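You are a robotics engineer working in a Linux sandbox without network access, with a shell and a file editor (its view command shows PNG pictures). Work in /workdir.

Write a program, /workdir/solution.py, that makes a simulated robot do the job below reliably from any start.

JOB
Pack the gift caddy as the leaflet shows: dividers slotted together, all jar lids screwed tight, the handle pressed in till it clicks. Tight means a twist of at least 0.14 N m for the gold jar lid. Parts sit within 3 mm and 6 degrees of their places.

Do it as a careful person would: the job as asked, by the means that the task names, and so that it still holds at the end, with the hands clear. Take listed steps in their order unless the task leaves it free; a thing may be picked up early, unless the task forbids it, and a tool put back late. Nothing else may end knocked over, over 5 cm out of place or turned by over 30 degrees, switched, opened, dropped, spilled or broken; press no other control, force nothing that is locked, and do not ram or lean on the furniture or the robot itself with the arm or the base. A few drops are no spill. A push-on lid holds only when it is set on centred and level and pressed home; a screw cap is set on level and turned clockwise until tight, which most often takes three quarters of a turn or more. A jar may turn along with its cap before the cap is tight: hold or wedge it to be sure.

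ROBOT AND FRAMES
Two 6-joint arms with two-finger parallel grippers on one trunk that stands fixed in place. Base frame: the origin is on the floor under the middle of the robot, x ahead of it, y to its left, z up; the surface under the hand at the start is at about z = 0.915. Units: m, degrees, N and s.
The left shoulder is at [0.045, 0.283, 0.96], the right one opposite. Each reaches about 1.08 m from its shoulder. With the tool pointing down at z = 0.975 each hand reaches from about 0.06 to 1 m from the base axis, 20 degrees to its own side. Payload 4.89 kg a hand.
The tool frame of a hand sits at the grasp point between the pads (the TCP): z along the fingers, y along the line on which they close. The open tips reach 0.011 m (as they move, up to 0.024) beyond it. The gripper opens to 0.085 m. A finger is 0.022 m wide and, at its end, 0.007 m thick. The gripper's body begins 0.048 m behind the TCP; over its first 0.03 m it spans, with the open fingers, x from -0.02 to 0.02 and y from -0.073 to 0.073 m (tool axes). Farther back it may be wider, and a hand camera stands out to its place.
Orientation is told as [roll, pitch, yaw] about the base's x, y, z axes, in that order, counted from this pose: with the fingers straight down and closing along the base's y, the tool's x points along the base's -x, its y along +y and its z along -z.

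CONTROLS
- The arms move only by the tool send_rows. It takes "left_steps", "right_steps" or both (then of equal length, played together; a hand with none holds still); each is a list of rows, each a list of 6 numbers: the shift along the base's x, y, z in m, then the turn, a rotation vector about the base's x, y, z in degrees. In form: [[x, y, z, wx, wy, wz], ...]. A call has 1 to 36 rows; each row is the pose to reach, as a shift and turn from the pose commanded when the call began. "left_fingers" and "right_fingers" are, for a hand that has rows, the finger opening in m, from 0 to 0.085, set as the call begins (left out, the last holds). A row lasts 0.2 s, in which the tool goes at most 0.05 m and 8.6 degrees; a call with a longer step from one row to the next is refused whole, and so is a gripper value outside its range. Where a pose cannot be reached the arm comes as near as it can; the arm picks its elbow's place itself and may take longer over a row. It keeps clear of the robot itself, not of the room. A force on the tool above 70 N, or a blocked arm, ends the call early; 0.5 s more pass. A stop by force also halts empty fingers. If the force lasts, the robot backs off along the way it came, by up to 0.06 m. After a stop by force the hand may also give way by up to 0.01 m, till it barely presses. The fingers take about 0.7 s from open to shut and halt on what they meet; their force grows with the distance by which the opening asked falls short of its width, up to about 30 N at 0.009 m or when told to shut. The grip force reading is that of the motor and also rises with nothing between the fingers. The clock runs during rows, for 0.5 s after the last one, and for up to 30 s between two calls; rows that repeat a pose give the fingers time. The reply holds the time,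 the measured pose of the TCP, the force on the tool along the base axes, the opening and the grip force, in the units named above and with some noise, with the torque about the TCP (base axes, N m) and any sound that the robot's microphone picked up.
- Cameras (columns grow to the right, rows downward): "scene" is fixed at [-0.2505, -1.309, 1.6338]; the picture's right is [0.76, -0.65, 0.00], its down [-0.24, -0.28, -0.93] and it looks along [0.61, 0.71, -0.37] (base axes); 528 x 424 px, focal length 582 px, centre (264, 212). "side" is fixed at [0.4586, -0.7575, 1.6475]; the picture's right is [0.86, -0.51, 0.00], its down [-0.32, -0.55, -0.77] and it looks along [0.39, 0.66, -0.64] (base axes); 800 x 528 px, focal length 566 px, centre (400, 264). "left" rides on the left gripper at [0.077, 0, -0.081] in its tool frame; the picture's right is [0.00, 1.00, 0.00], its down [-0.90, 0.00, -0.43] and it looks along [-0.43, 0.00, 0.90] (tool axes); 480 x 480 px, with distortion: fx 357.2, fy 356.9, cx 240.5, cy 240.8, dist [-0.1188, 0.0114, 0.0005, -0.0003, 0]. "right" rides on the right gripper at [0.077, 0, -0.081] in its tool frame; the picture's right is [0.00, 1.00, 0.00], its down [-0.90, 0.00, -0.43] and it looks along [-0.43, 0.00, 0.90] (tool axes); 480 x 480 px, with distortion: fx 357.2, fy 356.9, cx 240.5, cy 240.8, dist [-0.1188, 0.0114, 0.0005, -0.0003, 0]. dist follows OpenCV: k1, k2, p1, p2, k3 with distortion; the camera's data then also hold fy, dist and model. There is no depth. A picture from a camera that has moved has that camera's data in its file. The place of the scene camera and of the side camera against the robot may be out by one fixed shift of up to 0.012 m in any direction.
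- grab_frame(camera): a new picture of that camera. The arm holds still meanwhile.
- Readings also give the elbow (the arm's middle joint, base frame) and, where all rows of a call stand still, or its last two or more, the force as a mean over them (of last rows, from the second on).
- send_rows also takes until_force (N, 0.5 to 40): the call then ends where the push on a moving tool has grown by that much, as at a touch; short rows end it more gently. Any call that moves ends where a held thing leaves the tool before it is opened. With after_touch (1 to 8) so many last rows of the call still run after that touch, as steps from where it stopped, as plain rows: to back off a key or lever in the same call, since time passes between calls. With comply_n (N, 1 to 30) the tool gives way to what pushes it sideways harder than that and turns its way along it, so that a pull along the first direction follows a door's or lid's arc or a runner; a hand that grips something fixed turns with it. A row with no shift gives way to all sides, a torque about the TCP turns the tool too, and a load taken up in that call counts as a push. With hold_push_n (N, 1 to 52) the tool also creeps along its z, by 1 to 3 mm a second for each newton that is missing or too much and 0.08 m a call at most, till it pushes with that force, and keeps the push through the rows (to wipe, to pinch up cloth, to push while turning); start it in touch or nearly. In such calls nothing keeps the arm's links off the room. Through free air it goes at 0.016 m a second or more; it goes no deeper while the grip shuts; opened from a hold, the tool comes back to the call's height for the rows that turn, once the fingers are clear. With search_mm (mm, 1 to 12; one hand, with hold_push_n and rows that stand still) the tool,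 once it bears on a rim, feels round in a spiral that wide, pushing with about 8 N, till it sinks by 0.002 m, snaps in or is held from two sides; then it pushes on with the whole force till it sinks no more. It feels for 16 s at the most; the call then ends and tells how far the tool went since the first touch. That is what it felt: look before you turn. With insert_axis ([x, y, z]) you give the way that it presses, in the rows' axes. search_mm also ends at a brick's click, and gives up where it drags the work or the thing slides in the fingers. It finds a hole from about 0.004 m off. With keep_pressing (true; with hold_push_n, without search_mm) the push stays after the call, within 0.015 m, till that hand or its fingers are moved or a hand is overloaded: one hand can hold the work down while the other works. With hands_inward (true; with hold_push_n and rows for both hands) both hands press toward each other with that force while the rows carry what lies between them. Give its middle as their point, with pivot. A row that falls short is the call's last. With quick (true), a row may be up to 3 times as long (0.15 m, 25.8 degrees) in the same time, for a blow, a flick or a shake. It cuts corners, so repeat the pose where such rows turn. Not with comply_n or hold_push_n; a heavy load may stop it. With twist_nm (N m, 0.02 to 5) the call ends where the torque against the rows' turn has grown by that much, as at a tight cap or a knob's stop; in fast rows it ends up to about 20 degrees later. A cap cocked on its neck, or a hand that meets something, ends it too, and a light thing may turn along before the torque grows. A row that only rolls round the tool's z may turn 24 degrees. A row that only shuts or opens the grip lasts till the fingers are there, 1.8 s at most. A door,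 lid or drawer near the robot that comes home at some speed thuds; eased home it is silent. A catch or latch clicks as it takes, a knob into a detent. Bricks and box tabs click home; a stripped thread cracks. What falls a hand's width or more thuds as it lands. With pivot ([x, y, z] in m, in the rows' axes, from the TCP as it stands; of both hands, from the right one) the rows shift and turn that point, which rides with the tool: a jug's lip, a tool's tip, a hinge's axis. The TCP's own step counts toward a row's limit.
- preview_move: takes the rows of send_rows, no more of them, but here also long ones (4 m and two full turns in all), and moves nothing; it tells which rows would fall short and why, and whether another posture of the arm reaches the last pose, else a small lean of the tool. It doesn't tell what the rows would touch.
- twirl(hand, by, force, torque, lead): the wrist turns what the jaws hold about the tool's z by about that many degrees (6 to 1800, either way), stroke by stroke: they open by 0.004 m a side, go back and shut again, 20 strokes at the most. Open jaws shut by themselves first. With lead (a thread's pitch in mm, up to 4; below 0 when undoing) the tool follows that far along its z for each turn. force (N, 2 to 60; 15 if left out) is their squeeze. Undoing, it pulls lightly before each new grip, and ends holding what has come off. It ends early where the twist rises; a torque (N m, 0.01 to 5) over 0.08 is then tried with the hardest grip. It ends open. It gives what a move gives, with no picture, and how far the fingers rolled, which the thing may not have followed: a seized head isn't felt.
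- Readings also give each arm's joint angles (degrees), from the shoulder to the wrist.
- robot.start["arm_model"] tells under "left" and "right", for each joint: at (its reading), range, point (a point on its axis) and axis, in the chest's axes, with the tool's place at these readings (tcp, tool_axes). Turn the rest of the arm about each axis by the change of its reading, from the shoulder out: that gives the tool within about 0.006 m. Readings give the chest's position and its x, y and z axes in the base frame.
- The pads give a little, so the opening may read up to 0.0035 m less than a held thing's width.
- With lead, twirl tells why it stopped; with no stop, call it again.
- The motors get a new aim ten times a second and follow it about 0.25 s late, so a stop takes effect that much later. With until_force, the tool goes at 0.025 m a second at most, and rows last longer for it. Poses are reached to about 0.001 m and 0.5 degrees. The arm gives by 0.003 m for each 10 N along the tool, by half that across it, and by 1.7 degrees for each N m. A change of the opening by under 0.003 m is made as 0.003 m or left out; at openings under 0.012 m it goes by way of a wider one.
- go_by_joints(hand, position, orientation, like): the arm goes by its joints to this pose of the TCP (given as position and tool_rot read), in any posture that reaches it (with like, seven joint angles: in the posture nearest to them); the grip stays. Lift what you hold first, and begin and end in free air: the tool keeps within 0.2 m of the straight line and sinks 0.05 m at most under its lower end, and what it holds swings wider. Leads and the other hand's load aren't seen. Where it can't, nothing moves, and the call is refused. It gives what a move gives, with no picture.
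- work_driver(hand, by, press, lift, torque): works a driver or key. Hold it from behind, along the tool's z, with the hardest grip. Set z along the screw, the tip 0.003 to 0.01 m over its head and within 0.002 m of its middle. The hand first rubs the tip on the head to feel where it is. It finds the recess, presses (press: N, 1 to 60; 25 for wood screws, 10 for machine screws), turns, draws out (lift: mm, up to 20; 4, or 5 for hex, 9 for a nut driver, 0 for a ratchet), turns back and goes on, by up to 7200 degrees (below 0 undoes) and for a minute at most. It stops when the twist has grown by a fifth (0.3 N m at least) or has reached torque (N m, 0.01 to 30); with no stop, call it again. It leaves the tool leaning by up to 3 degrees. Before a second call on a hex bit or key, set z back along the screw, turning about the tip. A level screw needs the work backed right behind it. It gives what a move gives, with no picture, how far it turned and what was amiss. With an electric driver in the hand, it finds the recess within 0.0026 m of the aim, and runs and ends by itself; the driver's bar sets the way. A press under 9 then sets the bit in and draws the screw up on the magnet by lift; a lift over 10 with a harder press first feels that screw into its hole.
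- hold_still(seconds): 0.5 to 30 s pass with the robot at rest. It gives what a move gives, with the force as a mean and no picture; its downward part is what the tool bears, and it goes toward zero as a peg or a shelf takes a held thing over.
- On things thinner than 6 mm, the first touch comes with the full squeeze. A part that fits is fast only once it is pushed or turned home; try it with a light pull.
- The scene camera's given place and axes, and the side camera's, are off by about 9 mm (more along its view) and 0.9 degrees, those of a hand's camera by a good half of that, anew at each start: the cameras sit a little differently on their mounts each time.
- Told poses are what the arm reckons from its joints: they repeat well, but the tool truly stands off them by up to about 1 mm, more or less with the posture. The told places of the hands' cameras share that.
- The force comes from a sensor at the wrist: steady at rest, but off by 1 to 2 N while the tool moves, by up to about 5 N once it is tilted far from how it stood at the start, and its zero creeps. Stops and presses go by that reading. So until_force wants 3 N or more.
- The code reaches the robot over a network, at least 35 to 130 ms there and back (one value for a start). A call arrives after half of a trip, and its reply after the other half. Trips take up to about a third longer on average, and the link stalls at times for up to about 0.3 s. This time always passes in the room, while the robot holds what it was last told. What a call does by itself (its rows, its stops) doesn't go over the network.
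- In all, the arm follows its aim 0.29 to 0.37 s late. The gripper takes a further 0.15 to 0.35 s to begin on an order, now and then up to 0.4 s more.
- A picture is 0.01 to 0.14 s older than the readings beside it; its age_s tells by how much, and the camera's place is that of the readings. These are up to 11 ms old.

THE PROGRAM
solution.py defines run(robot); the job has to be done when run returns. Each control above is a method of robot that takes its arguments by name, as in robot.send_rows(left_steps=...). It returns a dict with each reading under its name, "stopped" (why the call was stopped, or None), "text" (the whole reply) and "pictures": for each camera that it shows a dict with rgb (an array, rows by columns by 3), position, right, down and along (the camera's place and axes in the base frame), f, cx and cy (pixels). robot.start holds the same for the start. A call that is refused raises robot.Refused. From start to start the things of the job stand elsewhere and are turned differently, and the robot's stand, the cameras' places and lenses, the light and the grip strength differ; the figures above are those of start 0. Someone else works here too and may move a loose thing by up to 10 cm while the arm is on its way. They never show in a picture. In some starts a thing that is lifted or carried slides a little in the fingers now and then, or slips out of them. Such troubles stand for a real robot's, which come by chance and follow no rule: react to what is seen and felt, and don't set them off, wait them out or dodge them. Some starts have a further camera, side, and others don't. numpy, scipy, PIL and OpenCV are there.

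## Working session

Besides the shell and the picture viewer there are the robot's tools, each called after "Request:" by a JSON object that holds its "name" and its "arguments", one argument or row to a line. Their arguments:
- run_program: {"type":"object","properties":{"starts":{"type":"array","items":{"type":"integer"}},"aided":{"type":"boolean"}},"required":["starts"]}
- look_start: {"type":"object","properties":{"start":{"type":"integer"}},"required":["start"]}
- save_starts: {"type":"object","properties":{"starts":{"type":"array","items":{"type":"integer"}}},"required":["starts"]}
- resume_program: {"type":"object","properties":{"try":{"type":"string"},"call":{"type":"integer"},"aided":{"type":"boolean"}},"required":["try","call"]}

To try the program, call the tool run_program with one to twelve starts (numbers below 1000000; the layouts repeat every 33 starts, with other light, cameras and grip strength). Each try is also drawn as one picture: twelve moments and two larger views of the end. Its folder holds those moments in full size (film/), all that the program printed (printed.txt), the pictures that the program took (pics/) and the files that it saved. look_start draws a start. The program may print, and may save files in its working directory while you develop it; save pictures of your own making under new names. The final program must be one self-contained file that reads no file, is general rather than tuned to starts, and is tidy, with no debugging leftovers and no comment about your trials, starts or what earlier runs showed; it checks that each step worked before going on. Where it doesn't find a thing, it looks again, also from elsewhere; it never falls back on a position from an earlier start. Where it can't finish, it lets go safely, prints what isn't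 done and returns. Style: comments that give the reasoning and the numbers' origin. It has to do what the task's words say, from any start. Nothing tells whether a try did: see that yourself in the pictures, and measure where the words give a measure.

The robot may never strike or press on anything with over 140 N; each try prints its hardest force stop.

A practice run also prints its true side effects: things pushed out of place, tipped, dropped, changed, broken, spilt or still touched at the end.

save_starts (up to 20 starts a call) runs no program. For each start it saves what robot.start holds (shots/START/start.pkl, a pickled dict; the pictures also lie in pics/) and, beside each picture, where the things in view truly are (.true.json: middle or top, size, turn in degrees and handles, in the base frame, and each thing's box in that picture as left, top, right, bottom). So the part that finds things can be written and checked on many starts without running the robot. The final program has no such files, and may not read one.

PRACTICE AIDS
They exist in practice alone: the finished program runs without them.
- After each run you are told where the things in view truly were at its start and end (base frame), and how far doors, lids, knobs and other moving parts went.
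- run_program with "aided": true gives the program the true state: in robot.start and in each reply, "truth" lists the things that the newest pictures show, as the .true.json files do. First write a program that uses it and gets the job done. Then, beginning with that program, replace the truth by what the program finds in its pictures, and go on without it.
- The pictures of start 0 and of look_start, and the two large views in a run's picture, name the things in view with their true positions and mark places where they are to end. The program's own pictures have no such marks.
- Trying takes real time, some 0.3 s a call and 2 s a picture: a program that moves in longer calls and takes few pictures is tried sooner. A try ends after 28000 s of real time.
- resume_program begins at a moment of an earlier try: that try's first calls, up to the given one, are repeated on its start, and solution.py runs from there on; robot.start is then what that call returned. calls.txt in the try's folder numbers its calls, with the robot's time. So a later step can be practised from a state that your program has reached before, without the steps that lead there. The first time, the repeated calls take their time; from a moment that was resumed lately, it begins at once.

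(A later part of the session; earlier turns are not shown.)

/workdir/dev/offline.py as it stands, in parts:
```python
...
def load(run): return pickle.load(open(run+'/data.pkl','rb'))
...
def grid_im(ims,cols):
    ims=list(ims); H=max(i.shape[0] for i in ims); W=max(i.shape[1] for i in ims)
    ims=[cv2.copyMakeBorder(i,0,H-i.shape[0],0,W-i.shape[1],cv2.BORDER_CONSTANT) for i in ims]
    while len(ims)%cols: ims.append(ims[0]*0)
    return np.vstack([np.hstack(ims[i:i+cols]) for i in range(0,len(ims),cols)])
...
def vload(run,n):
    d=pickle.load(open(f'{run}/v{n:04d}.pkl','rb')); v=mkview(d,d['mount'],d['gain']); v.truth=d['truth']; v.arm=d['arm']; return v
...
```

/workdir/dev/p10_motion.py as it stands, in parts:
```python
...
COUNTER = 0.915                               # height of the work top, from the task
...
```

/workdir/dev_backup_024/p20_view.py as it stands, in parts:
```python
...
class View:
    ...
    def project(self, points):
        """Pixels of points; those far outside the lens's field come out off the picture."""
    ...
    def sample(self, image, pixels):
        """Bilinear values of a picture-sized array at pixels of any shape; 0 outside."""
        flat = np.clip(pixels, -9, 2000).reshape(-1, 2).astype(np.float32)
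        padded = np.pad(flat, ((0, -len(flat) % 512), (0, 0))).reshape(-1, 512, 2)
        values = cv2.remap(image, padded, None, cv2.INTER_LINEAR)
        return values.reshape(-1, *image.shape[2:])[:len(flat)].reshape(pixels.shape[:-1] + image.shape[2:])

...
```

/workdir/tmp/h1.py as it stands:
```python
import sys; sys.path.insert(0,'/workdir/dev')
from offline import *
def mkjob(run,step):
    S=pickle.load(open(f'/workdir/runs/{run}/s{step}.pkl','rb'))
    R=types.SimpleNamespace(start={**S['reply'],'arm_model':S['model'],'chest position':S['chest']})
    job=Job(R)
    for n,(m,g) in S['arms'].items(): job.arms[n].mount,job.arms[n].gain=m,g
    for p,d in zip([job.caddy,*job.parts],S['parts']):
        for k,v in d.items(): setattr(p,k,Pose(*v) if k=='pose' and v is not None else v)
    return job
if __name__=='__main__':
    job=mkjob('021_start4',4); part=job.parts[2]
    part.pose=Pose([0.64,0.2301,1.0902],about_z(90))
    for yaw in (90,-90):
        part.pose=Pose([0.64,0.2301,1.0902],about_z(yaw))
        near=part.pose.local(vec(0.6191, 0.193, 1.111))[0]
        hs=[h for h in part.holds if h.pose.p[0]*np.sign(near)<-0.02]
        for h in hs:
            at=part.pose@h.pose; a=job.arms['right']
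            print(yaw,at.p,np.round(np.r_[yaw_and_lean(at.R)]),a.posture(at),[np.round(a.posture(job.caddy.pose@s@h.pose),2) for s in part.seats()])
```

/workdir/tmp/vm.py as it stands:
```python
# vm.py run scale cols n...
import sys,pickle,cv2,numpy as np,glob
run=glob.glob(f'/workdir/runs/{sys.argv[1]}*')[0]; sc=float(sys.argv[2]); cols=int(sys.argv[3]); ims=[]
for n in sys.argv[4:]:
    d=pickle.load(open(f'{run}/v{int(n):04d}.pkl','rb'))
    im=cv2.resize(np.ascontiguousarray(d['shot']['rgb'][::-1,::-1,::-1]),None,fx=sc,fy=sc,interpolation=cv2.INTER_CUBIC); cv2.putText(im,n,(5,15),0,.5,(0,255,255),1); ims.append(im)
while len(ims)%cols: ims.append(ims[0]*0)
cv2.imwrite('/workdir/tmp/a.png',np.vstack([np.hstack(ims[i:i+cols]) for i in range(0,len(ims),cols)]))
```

Request:
{"name": "run_program", "arguments": {
  "starts": [100,102,105,109]
}}

```text
start 100: the program ran to its end; ended at 1654 s after 733 calls; force stops 0; side effects: none; picture: runs/026_start100/film.png
truly, at the start (base frame, m): pine gift caddy middle [0.718, 0.072, 0.983], turned -166.0 degrees; long card divider middle [0.863, 0.456, 0.945], turned -102.0 degrees; short card divider middle [0.819, 0.537, 0.945], turned -102.0 degrees; short card divider middle [0.765, 0.549, 0.945], turned -102.0 degrees; short card divider middle [0.711, 0.56, 0.945], turned -102.0 degrees; strawberry jam jar middle [0.832, -0.36, 0.957], turned -90.0 degrees; apricot jam jar middle [0.832, -0.22, 0.957], turned -90.0 degrees; blueberry jam jar middle [0.83, -0.447, 0.957], turned -27.0 degrees; mint jelly jar middle [0.832, -0.29, 0.957], turned -90.0 degrees; maple syrup bottle middle [0.908, -0.255, 0.97], turned -90.0 degrees; blue tea tin middle [0.718, 0.41, 0.962], turned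 -102.0 degrees; teal cocoa tin middle [0.792, 0.395, 0.962], turned -102.0 degrees; honey bottle middle [0.915, -0.429, 0.97], turned -117.0 degrees; gold jar lid middle [0.76, -0.22, 0.93], turned -90.0 degrees; gold jar lid middle [0.76, -0.29, 0.93], turned -90.0 degrees; gold jar lid middle [0.76, -0.36, 0.93], turned -90.0 degrees
truly, at the end (base frame, m): pine gift caddy middle [0.586, 0.031, 0.983], turned 90.0 degrees; long card divider middle [0.586, 0.031, 0.944], turned 90.0 degrees; short card divider middle [0.587, 0.091, 0.944], turned 180.0 degrees; short card divider middle [0.586, -0.029, 0.944], turned 179.0 degrees; short card divider middle [0.586, 0.031, 0.944], turned 179.0 degrees; strawberry jam jar middle [0.616, -0.059, 0.956], turned -52.0 degrees; apricot jam jar middle [0.617, 0.0, 0.956], turned -64.0 degrees; blueberry jam jar middle [0.616, 0.06, 0.956], turned 11.0 degrees; mint jelly jar middle [0.617, 0.121, 0.956], turned -125.0 degrees; maple syrup bottle middle [0.555, -0.059, 0.969], turned -101.0 degrees; blue tea tin middle [0.555, 0.0, 0.961], turned 179.0 degrees; teal cocoa tin middle [0.556, 0.061, 0.961], turned -90.0 degrees; honey bottle middle [0.556, 0.122, 0.969], turned -68.0 degrees; gold jar lid middle [0.616, 0.06, 0.986], turned 34.0 degrees; gold jar lid middle [0.616, -0.059, 0.986], turned 65.0 degrees; gold jar lid middle [0.617, 0.0, 0.986], turned 53.0 degrees
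The caddy is packed.

start 102: the program ran to its end; ended at 1581 s after 690 calls; force stops 0; side effects: caddy blueberry broken; picture: runs/026_start102/film.png
truly, at the start (base frame, m): pine gift caddy middle [0.806, 0.137, 0.983], turned -91.0 degrees; long card divider middle [0.887, 0.49, 0.945], turned -85.0 degrees; short card divider middle [0.821, 0.555, 0.945], turned -85.0 degrees; short card divider middle [0.766, 0.55, 0.945], turned -85.0 degrees; short card divider middle [0.712, 0.545, 0.945], turned -85.0 degrees; strawberry jam jar middle [0.829, -0.335, 0.957], turned -96.0 degrees; apricot jam jar middle [0.844, -0.196, 0.957], turned -96.0 degrees; blueberry jam jar middle [0.821, -0.405, 0.957], turned -96.0 degrees; mint jelly jar middle [0.836, -0.266, 0.957], turned -96.0 degrees; maple syrup bottle middle [0.916, -0.239, 0.97], turned -96.0 degrees; blue tea tin middle [0.762, 0.404, 0.962], turned -85.0 degrees; teal cocoa tin middle [0.838, 0.411, 0.962], turned -85.0 degrees; honey bottle middle [0.9, -0.439, 0.97], turned -10.0 degrees; gold jar lid middle [0.772, -0.188, 0.93], turned -96.0 degrees; gold jar lid middle [0.765, -0.258, 0.93], turned -96.0 degrees; gold jar lid middle [0.757, -0.327, 0.93], turned -96.0 degrees
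truly, at the end (base frame, m): pine gift caddy middle [0.587, 0.032, 0.983], turned 89.0 degrees; long card divider middle [0.587, 0.032, 0.944], turned 89.0 degrees; short card divider middle [0.586, 0.032, 0.944], turned 179.0 degrees; short card divider middle [0.585, -0.028, 0.944], turned 179.0 degrees; short card divider middle [0.588, 0.092, 0.944], turned 179.0 degrees; strawberry jam jar middle [0.616, -0.059, 0.956], turned -68.0 degrees; apricot jam jar middle [0.617, 0.001, 0.956], turned -75.0 degrees; blueberry jam jar middle [9.911, -35.427, -59.984], turned -170.0 degrees; mint jelly jar middle [0.618, 0.121, 0.956], turned -128.0 degrees; maple syrup bottle middle [0.555, -0.059, 0.969], turned -108.0 degrees; blue tea tin middle [0.556, 0.003, 0.961], turned 180.0 degrees; teal cocoa tin middle [0.557, 0.063, 0.961], turned -91.0 degrees; honey bottle middle [0.558, 0.122, 0.969], turned 39.0 degrees; gold jar lid middle [0.617, 0.001, 0.986], turned 28.0 degrees; gold jar lid middle [0.616, -0.059, 0.986], turned 14.0 degrees; gold jar lid middle [0.757, -0.327, 0.93], turned -96.0 degrees
Not done: blueberry jar (None); lid 3 (the blueberry jar is not at its place)

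start 105: the program ran to its end; ended at 1631 s after 747 calls; force stops 0; side effects: none; picture: runs/026_start105/film.png
truly, at the start (base frame, m): pine gift caddy middle [0.796, 0.184, 0.983], turned -87.0 degrees; long card divider middle [0.873, 0.533, 0.945], turned -89.0 degrees; short card divider middle [0.812, 0.602, 0.945], turned -89.0 degrees; short card divider middle [0.757, 0.601, 0.945], turned -89.0 degrees; short card divider middle [0.702, 0.601, 0.945], turned -89.0 degrees; strawberry jam jar middle [0.825, -0.292, 0.957], turned -93.0 degrees; apricot jam jar middle [0.833, -0.152, 0.957], turned -93.0 degrees; blueberry jam jar middle [0.821, -0.362, 0.957], turned -93.0 degrees; mint jelly jar middle [0.829, -0.222, 0.957], turned -93.0 degrees; maple syrup bottle middle [0.907, -0.191, 0.97], turned -93.0 degrees; blue tea tin middle [0.742, 0.456, 0.962], turned -89.0 degrees; teal cocoa tin middle [0.818, 0.457, 0.962], turned -89.0 degrees; honey bottle middle [0.908, -0.404, 0.97], turned 161.0 degrees; gold jar lid middle [0.762, -0.148, 0.93], turned -93.0 degrees; gold jar lid middle [0.758, -0.218, 0.93], turned -93.0 degrees; gold jar lid middle [0.754, -0.288, 0.93], turned -93.0 degrees
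truly, at the end (base frame, m): pine gift caddy middle [0.585, 0.03, 0.983], turned 90.0 degrees; long card divider middle [0.585, 0.03, 0.944], turned 90.0 degrees; short card divider middle [0.585, 0.09, 0.944], turned -180.0 degrees; short card divider middle [0.586, 0.03, 0.944], turned -180.0 degrees; short card divider middle [0.585, -0.03, 0.944], turned -180.0 degrees; strawberry jam jar middle [0.615, -0.06, 0.956], turned -71.0 degrees; apricot jam jar middle [0.616, 0.0, 0.956], turned -78.0 degrees; blueberry jam jar middle [0.616, 0.06, 0.956], turned -51.0 degrees; mint jelly jar middle [0.617, 0.12, 0.956], turned -124.0 degrees; maple syrup bottle middle [0.554, -0.06, 0.969], turned -113.0 degrees; blue tea tin middle [0.554, 0.0, 0.961], turned -180.0 degrees; teal cocoa tin middle [0.556, 0.06, 0.961], turned -90.0 degrees; honey bottle middle [0.555, 0.121, 0.969], turned -150.0 degrees; gold jar lid middle [0.616, 0.06, 0.986], turned 26.0 degrees; gold jar lid middle [0.616, 0.0, 0.986], turned 5.0 degrees; gold jar lid middle [0.615, -0.06, 0.986], turned 69.0 degrees
The caddy is packed.

start 109: the program ran to its end; ended at 1485 s after 641 calls; force stops 0; side effects: none; picture: runs/026_start109/film.png
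truly, at the start (base frame, m): pine gift caddy middle [0.742, 0.074, 0.983], turned 83.0 degrees; long card divider middle [0.896, 0.483, 0.945], turned -94.0 degrees; short card divider middle [0.841, 0.557, 0.945], turned -94.0 degrees; short card divider middle [0.786, 0.56, 0.945], turned -94.0 degrees; short card divider middle [0.731, 0.564, 0.945], turned -94.0 degrees; strawberry jam jar middle [0.836, -0.315, 0.957], turned -91.0 degrees; apricot jam jar middle [0.839, -0.175, 0.957], turned -91.0 degrees; blueberry jam jar middle [0.905, -0.473, 0.939], turned -179.0 degrees; mint jelly jar middle [0.838, -0.245, 0.957], turned -91.0 degrees; maple syrup bottle middle [0.914, -0.212, 0.97], turned -91.0 degrees; blue tea tin middle [0.76, 0.417, 0.962], turned -94.0 degrees; teal cocoa tin middle [0.835, 0.412, 0.962], turned -94.0 degrees; honey bottle middle [0.929, -0.352, 0.97], turned 3.0 degrees; gold jar lid middle [0.767, -0.174, 0.93], turned -91.0 degrees; gold jar lid middle [0.766, -0.243, 0.93], turned -91.0 degrees; gold jar lid middle [0.764, -0.313, 0.93], turned -91.0 degrees
truly, at the end (base frame, m): pine gift caddy middle [0.585, 0.03, 0.983], turned 90.0 degrees; long card divider middle [0.585, 0.03, 0.944], turned 90.0 degrees; short card divider middle [0.585, 0.09, 0.944], turned -180.0 degrees; short card divider middle [0.585, 0.03, 0.944], turned -180.0 degrees; short card divider middle [0.585, -0.03, 0.944], turned 180.0 degrees; strawberry jam jar middle [0.616, -0.061, 0.956], turned -60.0 degrees; apricot jam jar middle [0.616, 0.001, 0.956], turned -76.0 degrees; blueberry jam jar middle [0.616, 0.061, 0.956], turned -13.0 degrees; mint jelly jar middle [0.616, 0.121, 0.956], turned -124.0 degrees; maple syrup bottle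 middle [0.555, -0.061, 0.969], turned -111.0 degrees; blue tea tin middle [0.554, 0.0, 0.961], turned -180.0 degrees; teal cocoa tin middle [0.555, 0.061, 0.961], turned -90.0 degrees; honey bottle middle [0.555, 0.121, 0.969], turned 47.0 degrees; gold jar lid middle [0.616, -0.061, 0.986], turned 3.0 degrees; gold jar lid middle [0.616, 0.061, 0.986], turned 35.0 degrees; gold jar lid middle [0.616, 0.001, 0.986], turned 71.0 degrees
The caddy is packed.
```

```bash
cd /workdir; for s in 100 102 105 109; do echo "== $s"; grep -E 'TROUBLE|SKIP|ABORT|SOUND|STOP.*(left the|blocked|above)' runs/026_start$s/log.txt | cut -c1-140; done; echo; sed -n '/==== step 12 /,/==== step 13 /p' runs/026_start102/log.txt | grep -v -e rivals -e 'side caddy' -e 'own caddy' | cut -c1-150 | head -30
```

```text
== 100
#63 TROUBLE Trouble('the caddy is not at the work spot the right way round') t 144.2000
#490 TROUBLE Trouble('the lid 2 does not stay at its place') t 1117.8000
#630 TROUBLE Trouble('the way to the cocoa tin is blocked') t 1455.4000
#641 TROUBLE Trouble('the way to the tea tin is blocked') t 1469.6000
#645 TROUBLE Trouble('the tea tin does not stay at its place') t 1474.0000
#646 TROUBLE Trouble('the tea tin does not stay at its place') t 1474.0000
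#725   SOUND heard: snap
== 102
#283   STOP stopped in row 6 (right hand): the held thing left the tool; the commanded pose is now the measured one
#283 TROUBLE Trouble('the blueberry jar slipped out of the hand') t 680.3000
#284   SOUND heard: crash
#318 TROUBLE Trouble('the blueberry jar is not to be found') t 739.3000
#344 TROUBLE Trouble('the blueberry jar is not to be found') t 787.5000
#370 TROUBLE Trouble('the blueberry jar is not to be found') t 833.9000
#396 TROUBLE Trouble('the blueberry jar is not to be found') t 882.2000
SKIP ('TROUBLE', "Trouble('the blueberry jar is not to be found')", 't', 931.4)
#485   STOP stopped in row 7 (right hand): the held thing left the tool; the commanded pose is now the measured one
#605   STOP stopped in row 2 (right hand): the held thing left the tool; the commanded pose is now the measured one
#684   SOUND heard: snap
== 105
#263   STOP stopped in row 5 (right hand): the held thing left the tool; the commanded pose is now the measured one
#263 TROUBLE Trouble('the apricot jar slipped out of the hand') t 611.9000
#658 TROUBLE Trouble('the way to the cocoa tin is blocked') t 1462.8000
#662 TROUBLE Trouble('the cocoa tin does not stay at its place') t 1467.0000
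#664 TROUBLE Trouble('the cocoa tin does not stay at its place') t 1468.4000
#665 TROUBLE Trouble('the cocoa tin does not stay at its place') t 1468.4000
#666 TROUBLE Trouble('the cocoa tin does not stay at its place') t 1468.4000
SKIP ('TROUBLE', "Trouble('the cocoa tin does not stay at its place')", 't', 1468.4)
#741   SOUND heard: snap
== 109
#49 TROUBLE Trouble('the caddy is not where it was') t 110.4000
#390   STOP stopped in row 7 (right hand): the held thing left the tool; the commanded pose is now the measured one
#566   STOP stopped in row 7 (right hand): the held thing left the tool; the commanded pose is now the measured one
#635   SOUND heard: snap

#275 ==== step 12 t 662.2000 cpu 45
#275 plan blueberry jar 0.0000 right [-10.   0.  -0.   0.] [29.  0. -0.  0.] 0
#277 hover blueberry jar r=0.46 [ 0.8215 -0.4049  0.924 ] 0.7 t0.0 
#281 grip blueberry jar 0.0400 t 677.2000
#283   STOP stopped in row 6 (right hand): the held thing left the tool; the commanded pose is now the measured one
#283 TROUBLE Trouble('the blueberry jar slipped out of the hand') t 680.3000
#284   SOUND heard: crash
#292  blueberry jar r=0.00 [ 0.8719 -0.2059  0.952 ] 155.8 t105.7 
#318  caddy r=0.69 [0.5868 0.0319 0.9151] 89.3 t0.0 
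#318  blueberry jar r=0.04 [0.9587 0.146  0.9385] 172.2 t90.0 
#318  mint jar r=0.41 [ 0.8368 -0.266   0.924 ] -0.1 t0.0 
#318  lid 1 r=0.83 [ 0.7571 -0.3281  0.924 ] 0.0 t0.0 
#318  lid 2 r=0.81 [ 0.7649 -0.2582  0.924 ] -0.0 t0.0 
#318  lid 3 r=0.80 [ 0.7331 -0.4248  0.924 ] 0.0 t0.0 
#318  lid 4 r=0.78 [ 0.7724 -0.1886  0.924 ] -0.0 t0.0 
#318  handle r=0.76 [ 0.9754 -0.3164  0.924 ] 83.8 t0.0 
#318 TROUBLE Trouble('the blueberry jar is not to be found') t 739.3000
#344  caddy r=0.65 [0.5865 0.0319 0.9151] 89.3 t0.0 
#344  blueberry jar r=0.00 [ 0.6373 -0.6858  0.9475] -90.1 t90.0 
#344  mint jar r=0.42 [ 0.837  -0.2658  0.924 ] -0.2 t0.0 
#344  lid 1 r=0.82 [ 0.7723 -0.1887  0.924 ] -0.0 t0.0 
#344  lid 2 r=0.82 [ 0.7648 -0.2583  0.924 ] -0.0 t0.0 
#344  lid 3 r=0.81 [ 0.7573 -0.328   0.924 ] -0.0 t0.0 
#344  lid 4 r=0.78 [ 0.7327 -0.4249  0.924 ] -0.0 t0.0 
#344  handle r=0.73 [ 0.9757 -0.3164  0.924 ] 83.7 t0.0 
#344 TROUBLE Trouble('the blueberry jar is not to be found') t 787.5000
#370  caddy r=0.63 [0.5868 0.0319 0.9151] 89.3 t0.0 
#370  blueberry jar r=0.03 [0.9526 0.137  0.9475] 173.2 t90.0 
#370  mint jar r=0.44 [ 0.8369 -0.266   0.924 ] -0.2 t0.0 
#370  lid 1 r=0.83 [ 0.7723 -0.1888  0.924 ] -0.0 t0.0 
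```

View /workdir/runs/026_start100/film.png

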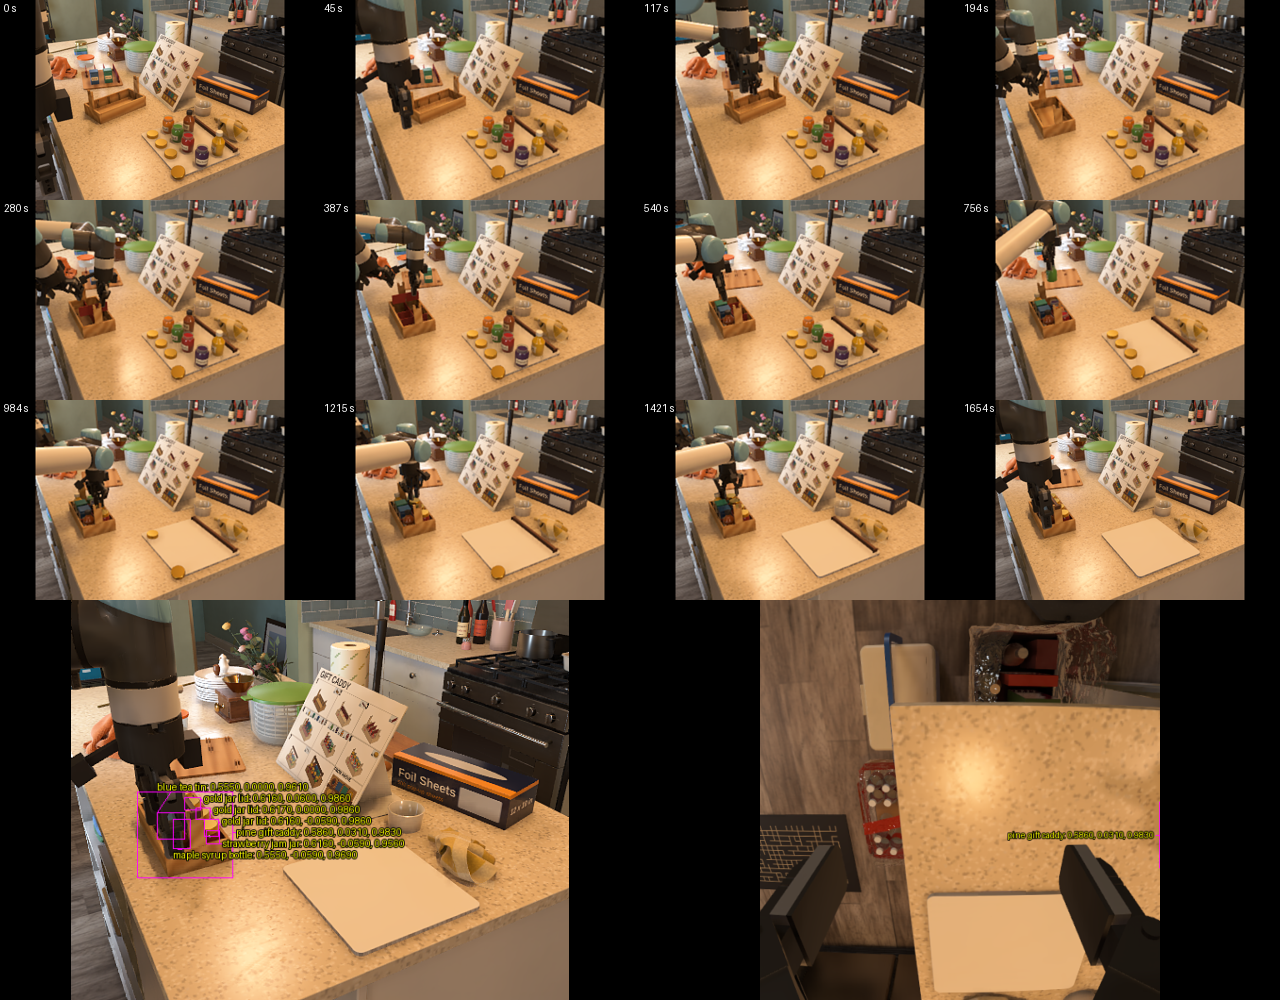

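```bash
cd /workdir; awk '/^#281 /,/^#286 /' runs/026_start102/replies.txt | grep -v -e '^left_' -e chest -e joint -e elbow -e torque | cut -c1-200; ls runs/026_start102/film | head -20; cd tmp; python vm.py 026_start102 0.9 3 277 288 290
```

```text
#281 send_rows {'right_steps': 2, 'right_fingers': 0.0275}
t: 677.2
right_position: [0.8216, -0.4051, 1.0017]
right_tool_rot: [0.2, -0.1, -9.0]
right_wrist_force: [0.0, 1.0, -0.7]
right_mean force: [-0.09, 1.02, -0.87]
right_width: 0.04
right_gripper_force: 34.0
#282 send_rows {'left_steps': 3, 'left_fingers': 0.085}
t: 678.5
right_position: [0.8216, -0.4051, 1.0017]
right_tool_rot: [0.2, 0.0, -9.0]
right_wrist_force: [-0.2, 0.6, -0.9]
right_width: 0.04
right_gripper_force: 33.8
#283 send_rows {'right_steps': 36}
t: 680.3
right_position: [0.8079, -0.3537, 1.0266]
right_tool_rot: [0.0, -0.1, -9.0]
right_wrist_force: [-0.9, 0.2, -2.0]
right_width: 0.0274
right_gripper_force: 0.0
stopped in row 6 (right hand): the held thing left the tool; the commanded pose is now the measured one
#284 send_rows {'right_steps': 2, 'right_fingers': 0.0344}
t: 681.8
right_position: [0.8079, -0.3533, 1.0264]
right_tool_rot: [0.1, -0.1, -9.0]
right_wrist_force: [-1.1, 0.1, -1.5]
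right_mean force: [-1.08, 0.04, -1.44]
right_width: 0.0338
right_gripper_force: 0.2
heard: crash
#285 send_rows {'right_steps': 3}
t: 683.2
right_position: [0.8077, -0.353, 1.0899]
right_tool_rot: [0.1, -0.1, -9.0]
right_wrist_force: [-0.6, 1.5, -1.0]
right_width: 0.0338
right_gripper_force: 0.0
#286 send_rows {'left_steps': 17, 'left_fingers': 0.085}
00_0s.png
01_45s.png
02_117s.png
03_177s.png
04_254s.png
05_361s.png
06_557s.png
07_772s.png
08_1004s.png
09_1174s.png
10_1372s.png
11_1581s.png
```

View /workdir/tmp/a.png

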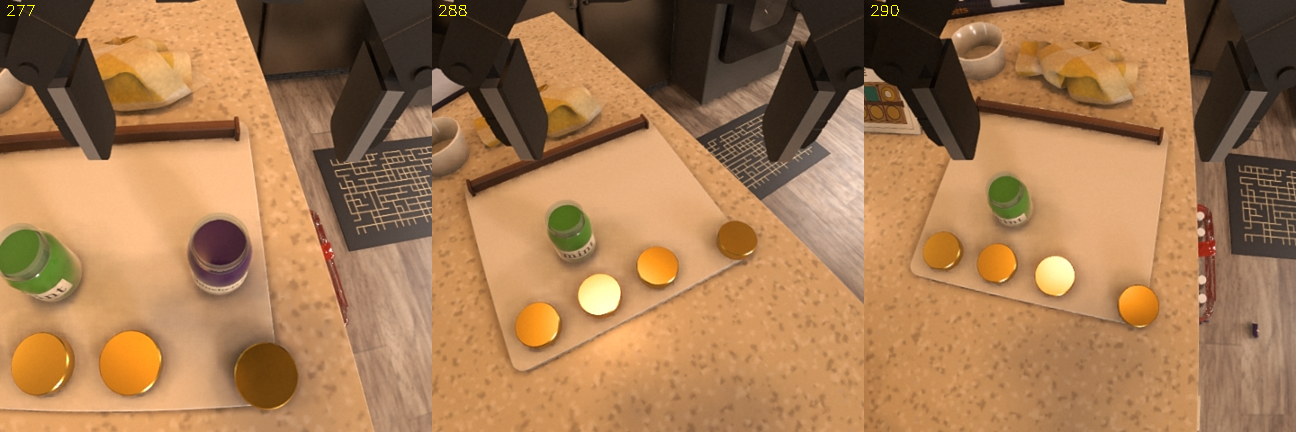

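```bash
cd /workdir; echo 100; grep -v rivals runs/026_start100/log.txt | grep -v 'force on the tool ch' | awk -F'[# ]' '($2>=44 && $2<=90 && /caddy/) || ($2>=476 && $2<=495) || ($2>=620 && $2<=660)' | cut -c1-130; echo 105;  grep -v rivals runs/026_start105/log.txt | grep -v 'force on the tool ch' | awk -F'[# ]' '($2>=258 && $2<=275) || ($2>=648 && $2<=670)' | cut -c1-130; echo 109; grep -v rivals runs/026_start109/log.txt | awk -F'[# ]' '($2>=44 && $2<=70 && /caddy/)' | cut -c1-130
```

```text
100
#46  caddy r=0.53 [0.7178 0.0709 0.915 ] 13.9 t0.0 
#46 plan caddy 0.3200 left [14.  0. -0.  0.] [-90.   0.  -0.   0.] 0
#49 hover caddy r=0.57 [0.7179 0.0712 0.9153] -166.1 t0.1 
#53 grip caddy 0.0067 t 120.8000
#63 placed caddy r=0.05 [0.5863 0.0342 0.9149] 90.9 t0.2 
#63 TROUBLE Trouble('the caddy is not at the work spot the right way round') t 144.2000
#70  caddy r=0.60 [0.6033 0.0967 0.9151] 90.3 t0.0 
#70 plan caddy 0.6500 left [-90.  -0.  -0.   0.] [-90.   0.  -0.   0.] 0
#73 hover caddy r=0.70 [0.6032 0.0959 0.9152] 90.4 t0.0 
#77 grip caddy 0.0067 t 174.3000
#87 placed caddy r=0.66 [0.5856 0.0297 0.9154] 89.7 t0.0 
#481 own caddy r=0.73 [0.586  0.0306 0.9158] 89.5 t0.1 
#481 packed lid 2 r=0.65 [ 0.6167 -0.0014  0.9806] 58.5 t0.1 
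#481 seat error [ 0.5309 -1.7162  0.    ] 0.0000
#481 plan lid 2 0.8600 right [38.  0. -0.  0.] [38.  0. -0.  0.] 0
#487 grip lid 2 0.0460 t 1112.7000
#490 TROUBLE Trouble('the lid 2 does not stay at its place') t 1117.8000
#495 own caddy r=0.72 [0.5859 0.0304 0.9157] 89.5 t0.1 
#495 packed lid 2 r=0.60 [ 0.6167 -0.0011  0.9803] 58.2 t0.2 
#495 seat error [ 0.5347 -1.2836  0.    ] 0.0000
#495 ==== step 16 t 1127.7000 cpu 55
#495 plan lid 3 0.8000 right [10. -0.  0.  0.] [39. -0.  0.  0.] 0
#621 own caddy r=0.64 [0.5857 0.0302 0.9159] 89.5 t0.1 
#621 packed lid 4 r=0.65 [0.6171 0.1213 0.9809] 42.0 t0.1 
#621 seat error [0.0437 0.8949 0.    ] 0.0000
#621 ==== step 18 t 1434.1000 cpu 59
#624 own caddy r=0.73 [0.586  0.0298 0.9157] 89.5 t0.0 
#624 packed cocoa tin r=0.60 [0.5568 0.0614 0.925 ] 90.2 t0.2 
#624 seat error [0.9217 1.2767 0.    ] 0.7188
#624 plan cocoa tin 27.8100 right [90.  0. -0.  0.] [89. -0.  0.  0.] 0
#630 TROUBLE Trouble('the way to the cocoa tin is blocked') t 1455.4000
#634 own caddy r=0.64 [0.5859 0.0305 0.9156] 89.5 t0.0 
#634 packed cocoa tin r=0.59 [0.5566 0.0596 0.9248] 89.8 t0.1 
#634 seat error [ 0.7615 -1.1732  0.    ] 0.3202
#634 ==== step 19 t 1459.8000 cpu 60
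#636 own caddy r=0.74 [0.5863 0.0305 0.9156] 89.5 t0.0 
#636 packed tea tin r=0.71 [ 0.5555 -0.0015  0.9248] -0.2 t0.1 
#636 seat error [-0.1128 -2.3105  0.    ] 0.3099
#636 plan tea tin 26.4600 right [90.  0. -0.  0.] [90. -0.  0.  0.] 0
#641 TROUBLE Trouble('the way to the tea tin is blocked') t 1469.6000
#645 own caddy r=0.76 [0.586  0.0305 0.9156] 89.5 t0.0 
#645 packed tea tin r=0.59 [ 0.5556 -0.001   0.9233] -0.8 t0.1 
#645 seat error [ 0.2763 -1.7954  0.    ] 0.3011
#645 TROUBLE Trouble('the tea tin does not stay at its place') t 1474.0000
#646 own caddy r=0.77 [0.586  0.0304 0.9157] 89.5 t0.0 
#646 packed tea tin r=0.50 [ 0.5553 -0.0018  0.9248] -0.2 t0.1 
#646 seat error [-0.0132 -2.4046  0.    ] 0.3294
#646 TROUBLE Trouble('the tea tin does not stay at its place') t 1474.0000
#647 own caddy r=0.77 [0.586  0.0303 0.9157] 89.5 t0.0 
#647 packed tea tin r=0.48 [ 0.5554 -0.0007  0.924 ] -0.3 t0.1 
#647 seat error [ 0.0797 -1.3151  0.    ] 0.2058
#647 ==== step 20 t 1474.0000 cpu 61
#649 own caddy r=0.58 [0.5865 0.0308 0.9156] 89.5 t0.1 
#649 packed maple syrup r=0.73 [ 0.5548 -0.0611  0.9239] -10.5 t0.1 
#649 seat error [-0.5343 -1.8169  0.    ] 0.0000
#649 plan maple syrup 0.4600 right [-31.   0.  -0.   0.] [-31.   0.  -0.   0.] 0
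#655 grip maple syrup 0.0235 t 1490.7000
105
#261 grip apricot jar 0.0389 t 606.3000
#263   STOP stopped in row 5 (right hand): the held thing left the tool; the commanded pose is now the measured one
#263 TROUBLE Trouble('the apricot jar slipped out of the hand') t 611.9000
#272  apricot jar r=0.30 [ 0.8303 -0.152   0.924 ] 11.0 t0.0 
#272 plan apricot jar 0.0000 right [11.  0. -0.  0.] [30. -0.  0.  0.] 0
#274 hover apricot jar r=0.31 [ 0.8311 -0.1515  0.924 ] 11.0 t0.0 
#649 own caddy r=0.72 [0.5845 0.0285 0.9137] 89.9 t0.3 
#649 packed lid 4 r=0.45 [0.6155 0.1196 0.9779] 105.9 t0.2 
#649 seat error [0.2087 0.494  0.    ] 0.0000
#649 ==== step 18 t 1442.5000 cpu 78
#652 own caddy r=0.65 [0.5842 0.0286 0.9133] 89.9 t0.3 
#652 packed cocoa tin r=0.71 [0.5553 0.0594 0.9218] 0.1 t0.2 
#652 seat error [1.4061 0.7707 0.    ] 0.2850
#652 plan cocoa tin 27.5100 right [90.  0. -0.  0.] [90. -0.  0.  0.] 0
#658 TROUBLE Trouble('the way to the cocoa tin is blocked') t 1462.8000
#662 own caddy r=0.64 [0.5844 0.029  0.9132] 90.0 t0.3 
#662 packed cocoa tin r=0.62 [0.5559 0.0587 0.9217] 0.0 t0.0 
#662 seat error [ 1.841  -0.3624  0.    ] 0.2599
#662 TROUBLE Trouble('the cocoa tin does not stay at its place') t 1467.0000
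#664 own caddy r=0.69 [0.5844 0.0293 0.9133] 90.0 t0.2 
#664 packed cocoa tin r=0.63 [0.5559 0.059  0.9218] -0.1 t0.0 
#664 seat error [ 1.8013 -0.2681  0.    ] 0.2443
#664 TROUBLE Trouble('the cocoa tin does not stay at its place') t 1468.4000
#665 own caddy r=0.67 [0.5844 0.0293 0.9133] 89.9 t0.2 
#665 packed cocoa tin r=0.61 [0.5558 0.0591 0.9218] -0.1 t0.0 
#665 seat error [ 1.7569 -0.2439  0.    ] 0.2408
#665 TROUBLE Trouble('the cocoa tin does not stay at its place') t 1468.4000
#666 own caddy r=0.69 [0.5844 0.0293 0.9133] 89.9 t0.2 
#666 packed cocoa tin r=0.61 [0.5558 0.0591 0.9218] -0.0 t0.0 
#666 seat error [ 1.7876 -0.2478  0.    ] 0.2347
#666 TROUBLE Trouble('the cocoa tin does not stay at its place') t 1468.4000
#667 own caddy r=0.70 [0.5844 0.0292 0.9133] 89.9 t0.2 
#667 packed cocoa tin r=0.64 [0.5558 0.0591 0.9218] -0.1 t0.0 
#667 seat error [ 1.752 -0.225  0.   ] 0.2400
#667 ==== step 19 t 1468.4000 cpu 80
#669 own caddy r=0.66 [0.5843 0.0293 0.913 ] 90.0 t0.2 
#669 packed tea tin r=0.54 [ 0.5539 -0.0019  0.9208] -89.3 t0.2 
#669 seat error [ 0.0007 -1.2101  0.    ] 0.7947
#669 ==== step 20 t 1471.0000 cpu 80
109
#46  caddy r=0.58 [0.7425 0.0757 0.915 ] 82.4 t0.0 
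#46 plan caddy 0.8200 left [-98.  -0.   0.   0.] [-90.   0.  -0.   0.] 0
#49 hover caddy r=0.03 [0.7409 0.0751 0.9151] 85.7 t0.1 
#49 TROUBLE Trouble('the caddy is not where it was') t 110.4000
#58  caddy r=0.72 [0.7796 0.1282 0.915 ] 82.4 t0.0 
#58 plan caddy 0.9000 left [-98.   0.   0.  -0.] [-90.   0.  -0.   0.] 0
#61 hover caddy r=0.69 [0.7799 0.128  0.915 ] 82.4 t0.0 
#65 grip caddy 0.0069 t 140.1000
```

```bash
cd /workdir; for s in 100 102 105 109; do echo == $s; grep -B1 'seat error' runs/026_start$s/log.txt | grep -v '^--' | paste - - | sed -E 's/ +/ /g' | awk '{printf "%s %s%s %s ", $1,$3,$4,($5 ~ /r=/?$5:"")} {sub(/.*seat error/,""); print}' | awk '{gsub(/[\[\]]/," "); n=NF; printf "%s %s %s(%.1f,%.1f) | ", $1,$2,($3~/r=/?$3:""),$(n-3),$(n-2)}'; echo; done
```

```text
== 100
#110 longdivider r=0.46(-0.3,-0.3) | #132 shortdivider (1.0,0.3) | #156 shortdivider (3.7,0.5) | #178 shortdivider (3.9,0.2) | #197 cocoatin r=0.60(0.9,-0.3) | #216 teatin r=0.56(-0.7,-0.7) | #237 maplesyrup r=0.84(-0.6,-1.0) | #257 honeyr=0.67 (0.2,0.7) | #277 strawberryjar r=0.50(0.7,-1.2) | #296 apricotjar r=0.37(0.9,-0.8) | #316 blueberryjar r=0.48(0.0,0.0) | #336 mintjar r=0.45(0.4,-0.0) | #387 lid1 r=0.69(1.5,-3.2) | #399 lid1 r=0.59(0.1,0.6) | #445 lid2 r=0.67(2.9,-2.2) | #457 lid2 r=0.62(1.7,-1.1) | #469 lid2 r=0.62(1.1,-1.3) | #481 lid2 r=0.65(0.5,-1.7) | #495 lid2 r=0.60(0.5,-1.3) | #542 lid3 r=0.69(1.7,-0.2) | #554 lid3 r=0.69(1.1,-1.0) | #607 lid4 r=0.46(5.2,4.6) | #621 lid4 r=0.65(0.0,0.9) | #624 cocoatin r=0.60(0.9,1.3) | #634 cocoatin r=0.59(0.8,-1.2) | #636 teatin r=0.71(-0.1,-2.3) | #645 teatin r=0.59(0.3,-1.8) | #646 teatin r=0.50(-0.0,-2.4) | #647 teatin r=0.48(0.1,-1.3) | #649 maplesyrup r=0.73(-0.5,-1.8) | #661 maplesyrup r=0.66(-0.5,-1.3) | #664 honeyr=0.76 (-0.0,0.6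) | #667 lid1 r=0.73(0.1,0.3) | #669 lid2 r=0.60(1.7,-1.1) | #681 lid2 r=0.60(0.8,-0.6) | #683 lid3 r=0.64(1.8,-1.0) | #695 lid3 r=0.63(1.3,-1.2) | #707 lid3 r=0.66(0.3,-1.0) | #731 handler=0.51 (-0.1,-0.5) | 
== 102
#86 longdivider r=0.75(-0.4,-0.7) | #108 shortdivider (-0.6,-0.2) | #129 shortdivider (3.8,0.2) | #151 shortdivider (4.3,0.3) | #174 cocoatin r=0.63(0.6,0.7) | #194 teatin r=0.70(0.1,1.0) | #215 maplesyrup r=0.80(-0.1,-1.4) | #235 honeyr=0.77 (0.4,0.1) | #255 strawberryjar r=0.48(-0.4,-0.3) | #275 apricotjar r=0.41(-0.5,0.2) | #442 mintjar r=0.50(-0.3,1.3) | #499 lid1 r=0.82(1.3,-0.9) | #511 lid1 r=0.78(0.2,-0.4) | #559 lid2 r=0.72(0.2,-1.0) | #619 lid4 r=0.57(-0.9,2.1) | #631 lid4 r=0.60(0.4,1.7) | #645 lid4 r=0.60(-0.1,0.2) | #648 cocoatin r=0.62(0.6,0.8) | #650 teatin r=0.58(-0.2,1.0) | #653 maplesyrup r=0.76(-0.3,-1.5) | #656 honeyr=0.70 (0.3,0.0) | #659 lid1 r=0.53(0.4,-0.6) | #661 lid2 r=0.67(0.2,-1.0) | #688 handler=0.57 (-0.2,-1.1) | 
== 105
#87 longdivider r=0.43(0.2,-0.8) | #112 shortdivider (0.8,-0.3) | #133 shortdivider (0.7,-0.0) | #154 shortdivider (-3.2,-0.2) | #173 cocoatin r=0.66(1.4,-0.3) | #193 teatin r=0.76(-0.9,-0.1) | #214 maplesyrup r=0.70(-0.3,-0.7) | #234 honeyr=0.76 (0.6,1.1) | #254 strawberryjar r=0.32(1.0,-0.6) | #291 apricotjar r=0.32(2.4,-0.2) | #303 apricotjar r=0.35(1.2,-0.6) | #323 blueberryjar r=0.30(2.1,-0.5) | #335 blueberryjar r=0.34(1.7,-0.7) | #347 blueberryjar r=0.36(0.7,-0.8) | #367 mintjar r=0.43(1.3,0.4) | #445 lid1 r=0.65(2.7,-1.0) | #457 lid1 r=0.60(0.9,-1.0) | #510 lid2 r=0.60(1.4,-1.1) | #522 lid2 r=0.53(0.4,-0.2) | #569 lid3 r=0.51(3.8,-1.2) | #581 lid3 r=0.66(1.0,-0.5) | #635 lid4 r=0.54(3.6,2.6) | #649 lid4 r=0.45(0.2,0.5) | #652 cocoatin r=0.71(1.4,0.8) | #662 cocoatin r=0.62(1.8,-0.4) | #664 cocoatin r=0.63(1.8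,-0.3) | #665 cocoatin r=0.61(1.8,-0.2) | #666 cocoatin r=0.61(1.8,-0.2) | #667 cocoatin r=0.64(1.8,-0.2) | #669 teatin r=0.54(0.0,-1.2) | #671 maplesyrup r=0.75(-0.2,-0.5) | #674 honeyr=0.81 (0.7,1.2) | #677 lid1 r=0.59(1.4,-1.0) | #689 lid1 r=0.71(0.2,-0.7) | #691 lid2 r=0.65(-0.0,0.1) | #693 lid3 r=0.60(1.8,-0.7) | #705 lid3 r=0.60(-0.2,1.8) | #717 lid3 r=0.62(1.0,-1.0) | #745 handler=0.46 (-0.1,-1.0) | 
== 109
#97 longdivider r=0.52(0.0,-0.2) | #119 shortdivider (0.5,0.2) | #140 shortdivider (0.5,-0.0) | #161 shortdivider (-1.6,0.4) | #180 cocoatin r=0.50(0.5,0.8) | #200 teatin r=0.50(-1.0,-0.1) | #221 maplesyrup r=0.74(1.1,-1.0) | #241 honeyr=0.66 (0.2,2.2) | #253 honeyr=0.62 (0.8,0.7) | #273 strawberryjar r=0.35(0.1,-0.3) | #293 apricotjar r=0.34(0.4,0.1) | #327 blueberryjar r=0.42(1.0,-0.8) | #347 mintjar r=0.49(-0.6,1.0) | #404 lid1 r=0.81(0.4,-1.2) | #451 lid2 r=0.66(0.6,1.6) | #463 lid2 r=0.63(0.6,0.1) | #510 lid3 r=0.67(4.5,-1.0) | #522 lid3 r=0.62(0.6,0.7) | #580 lid4 r=0.57(1.2,4.1) | #594 lid4 r=0.57(0.1,1.5) | #597 cocoatin r=0.63(0.5,0.8) | #599 teatin r=0.70(-0.6,-0.0) | #602 maplesyrup r=0.78(1.0,-1.0) | #605 honeyr=0.37 (0.6,0.5) | #608 lid1 r=0.80(0.3,-1.2) | #610 lid2 r=0.55(0.0,0.4) | #612 lid3 r=0.55(0.8,0.6) | #639 handler=0.56 (-0.3,-1.1) | 
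```

```bash
cd /workdir; grep -E 'touch|stroke' runs/026_start100/log.txt | tail -24 | cut -c1-110; ls shots/0/pics | head; python - <<'E'
import json,glob,collections
names=collections.Counter()
for s in range(33):
    for f in glob.glob(f'shots/{s}/pics/*.true.json'):
        d=json.load(open(f))
        L=d if isinstance(d,list) else d.get('things',d)
        for t in L: names[t['name']]+=1
print(names)
E
```

```text
#429 touch [0.0437 0.2611 0.9321]
#430 stroke [ 0.0437  0.3611 -0.7679] 100.0010 [-1.8  1.  14.3] 0.0285
#434 touch [ 0.4437  0.2611 -0.2679]
#435 stroke [ 1.0437  0.7611 -0.5679] 63.7000 [-0.7 -0.7  3.9] 0.0248
#439 touch [-0.2563 -0.0389 -0.9679]
#440 stroke [ 1.0437 -0.0389 -0.9679] 1.6995 [-1.1  0.2  5.3] 0.0235
#521 touch [-0.0059  0.0112  1.9701]
#522 stroke [-0.4059  0.4112  0.5701] 99.6005 [-3.9 -0.2 14.1] 0.0280
#526 touch [-0.2059  0.4112  1.1701]
#527 stroke [-0.6059  1.1112 -0.5299] 99.9988 [-0.7  1.9 11.9] 0.0285
#531 touch [-0.0059  0.3112 -0.1299]
#532 stroke [ 0.6941  0.4112 -1.1299] 62.8983 [-0.7 -0.3  5.4] 0.0285
#536 touch [ 0.1941  0.2112 -0.7299]
#537 stroke [-0.3059 -0.0888 -0.7299] 2.8002 [ 0.5 -0.1  4.5] 0.0253
#581 touch [0.0437 0.089  1.8407]
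#582 stroke [ 0.8437 -0.111   0.6407] 69.7001 [-1.7 -0.8 13.6] 0.0280
#586 touch [-0.0563  0.289   1.0407]
#587 stroke [ 0.2437  0.089  -0.1593] 69.7993 [-1.5 -0.1 13.8] 0.0280
#591 touch [-0.2563 -0.211   0.4407]
#592 stroke [ 0.0437  0.189  -0.8593] 69.7000 [-0.4 -1.2 13.4] 0.0280
#596 touch [ 0.3437 -0.411  -0.5593]
#597 stroke [ 0.6437 -0.411  -0.9593] 52.8000 [-1.3  1.2  1.7] 0.0253
#601 touch [-0.1563  0.189  -1.0593]
#602 stroke [-0.0563  0.389  -1.8593] 2.2992 [-1.3  0.4  4.9] 0.0320
000_left.json
000_left.png
000_left.true.json
000_right.json
000_right.png
000_right.true.json
000_scene.json
000_scene.png
000_scene.true.json
000_side.json
Counter({'short card divider': 396, 'gold jar lid': 396, 'pine gift caddy': 132, 'long card divider': 132, 'strawberry jam jar': 132, 'apricot jam jar': 132, 'blueberry jam jar': 132, 'mint jelly jar': 132, 'maple syrup bottle': 132, 'blue tea tin': 132, 'teal cocoa tin': 132, 'honey bottle': 132})
```

```bash
cd /workdir/tmp; cat > top.py <<'E'
from h1 import *
import glob
ims=[]
for run in sys.argv[1:]:
    fs=sorted(glob.glob(f'/workdir/runs/{run}/v*.pkl'))[10:22]
    V=[vload(f'/workdir/runs/{run}',int(f[-8:-4])) for f in fs]
    xs=np.arange(1.2,0.38,-.002); ys=np.arange(0.8,-.62,-.002); X,Y=np.meshgrid(xs,ys,indexing='ij'); G=np.dstack([X,Y,X*0+COUNTER])
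    best=np.full(X.shape,9.); im=np.zeros((*X.shape,3),np.uint8)
    for v in V:
        px=v.project(G); d=np.linalg.norm(G-v.p,axis=-1); ok=(v.sample(v.clear,px)>.99)&(d<best)
        im[ok]=v.sample(v.rgb,px)[ok][:,::-1]; best[ok]=d[ok]
    for x in np.arange(.4,1.2,.1):
        for y in np.arange(-.6,.8,.1): cv2.circle(im,(int((0.8-y)/.002),int((1.2-x)/.002)),2,(255,0,0) if abs(y)<.01 or abs(x-.9)<.01 else (255,255,0),-1)
    ims.append(im)
cv2.imwrite('a.png',grid_im(ims,2))
E
python top.py 026_start100 026_start102 026_start105 026_start109 022_start18 022_start29
```

```text
(no output)
```

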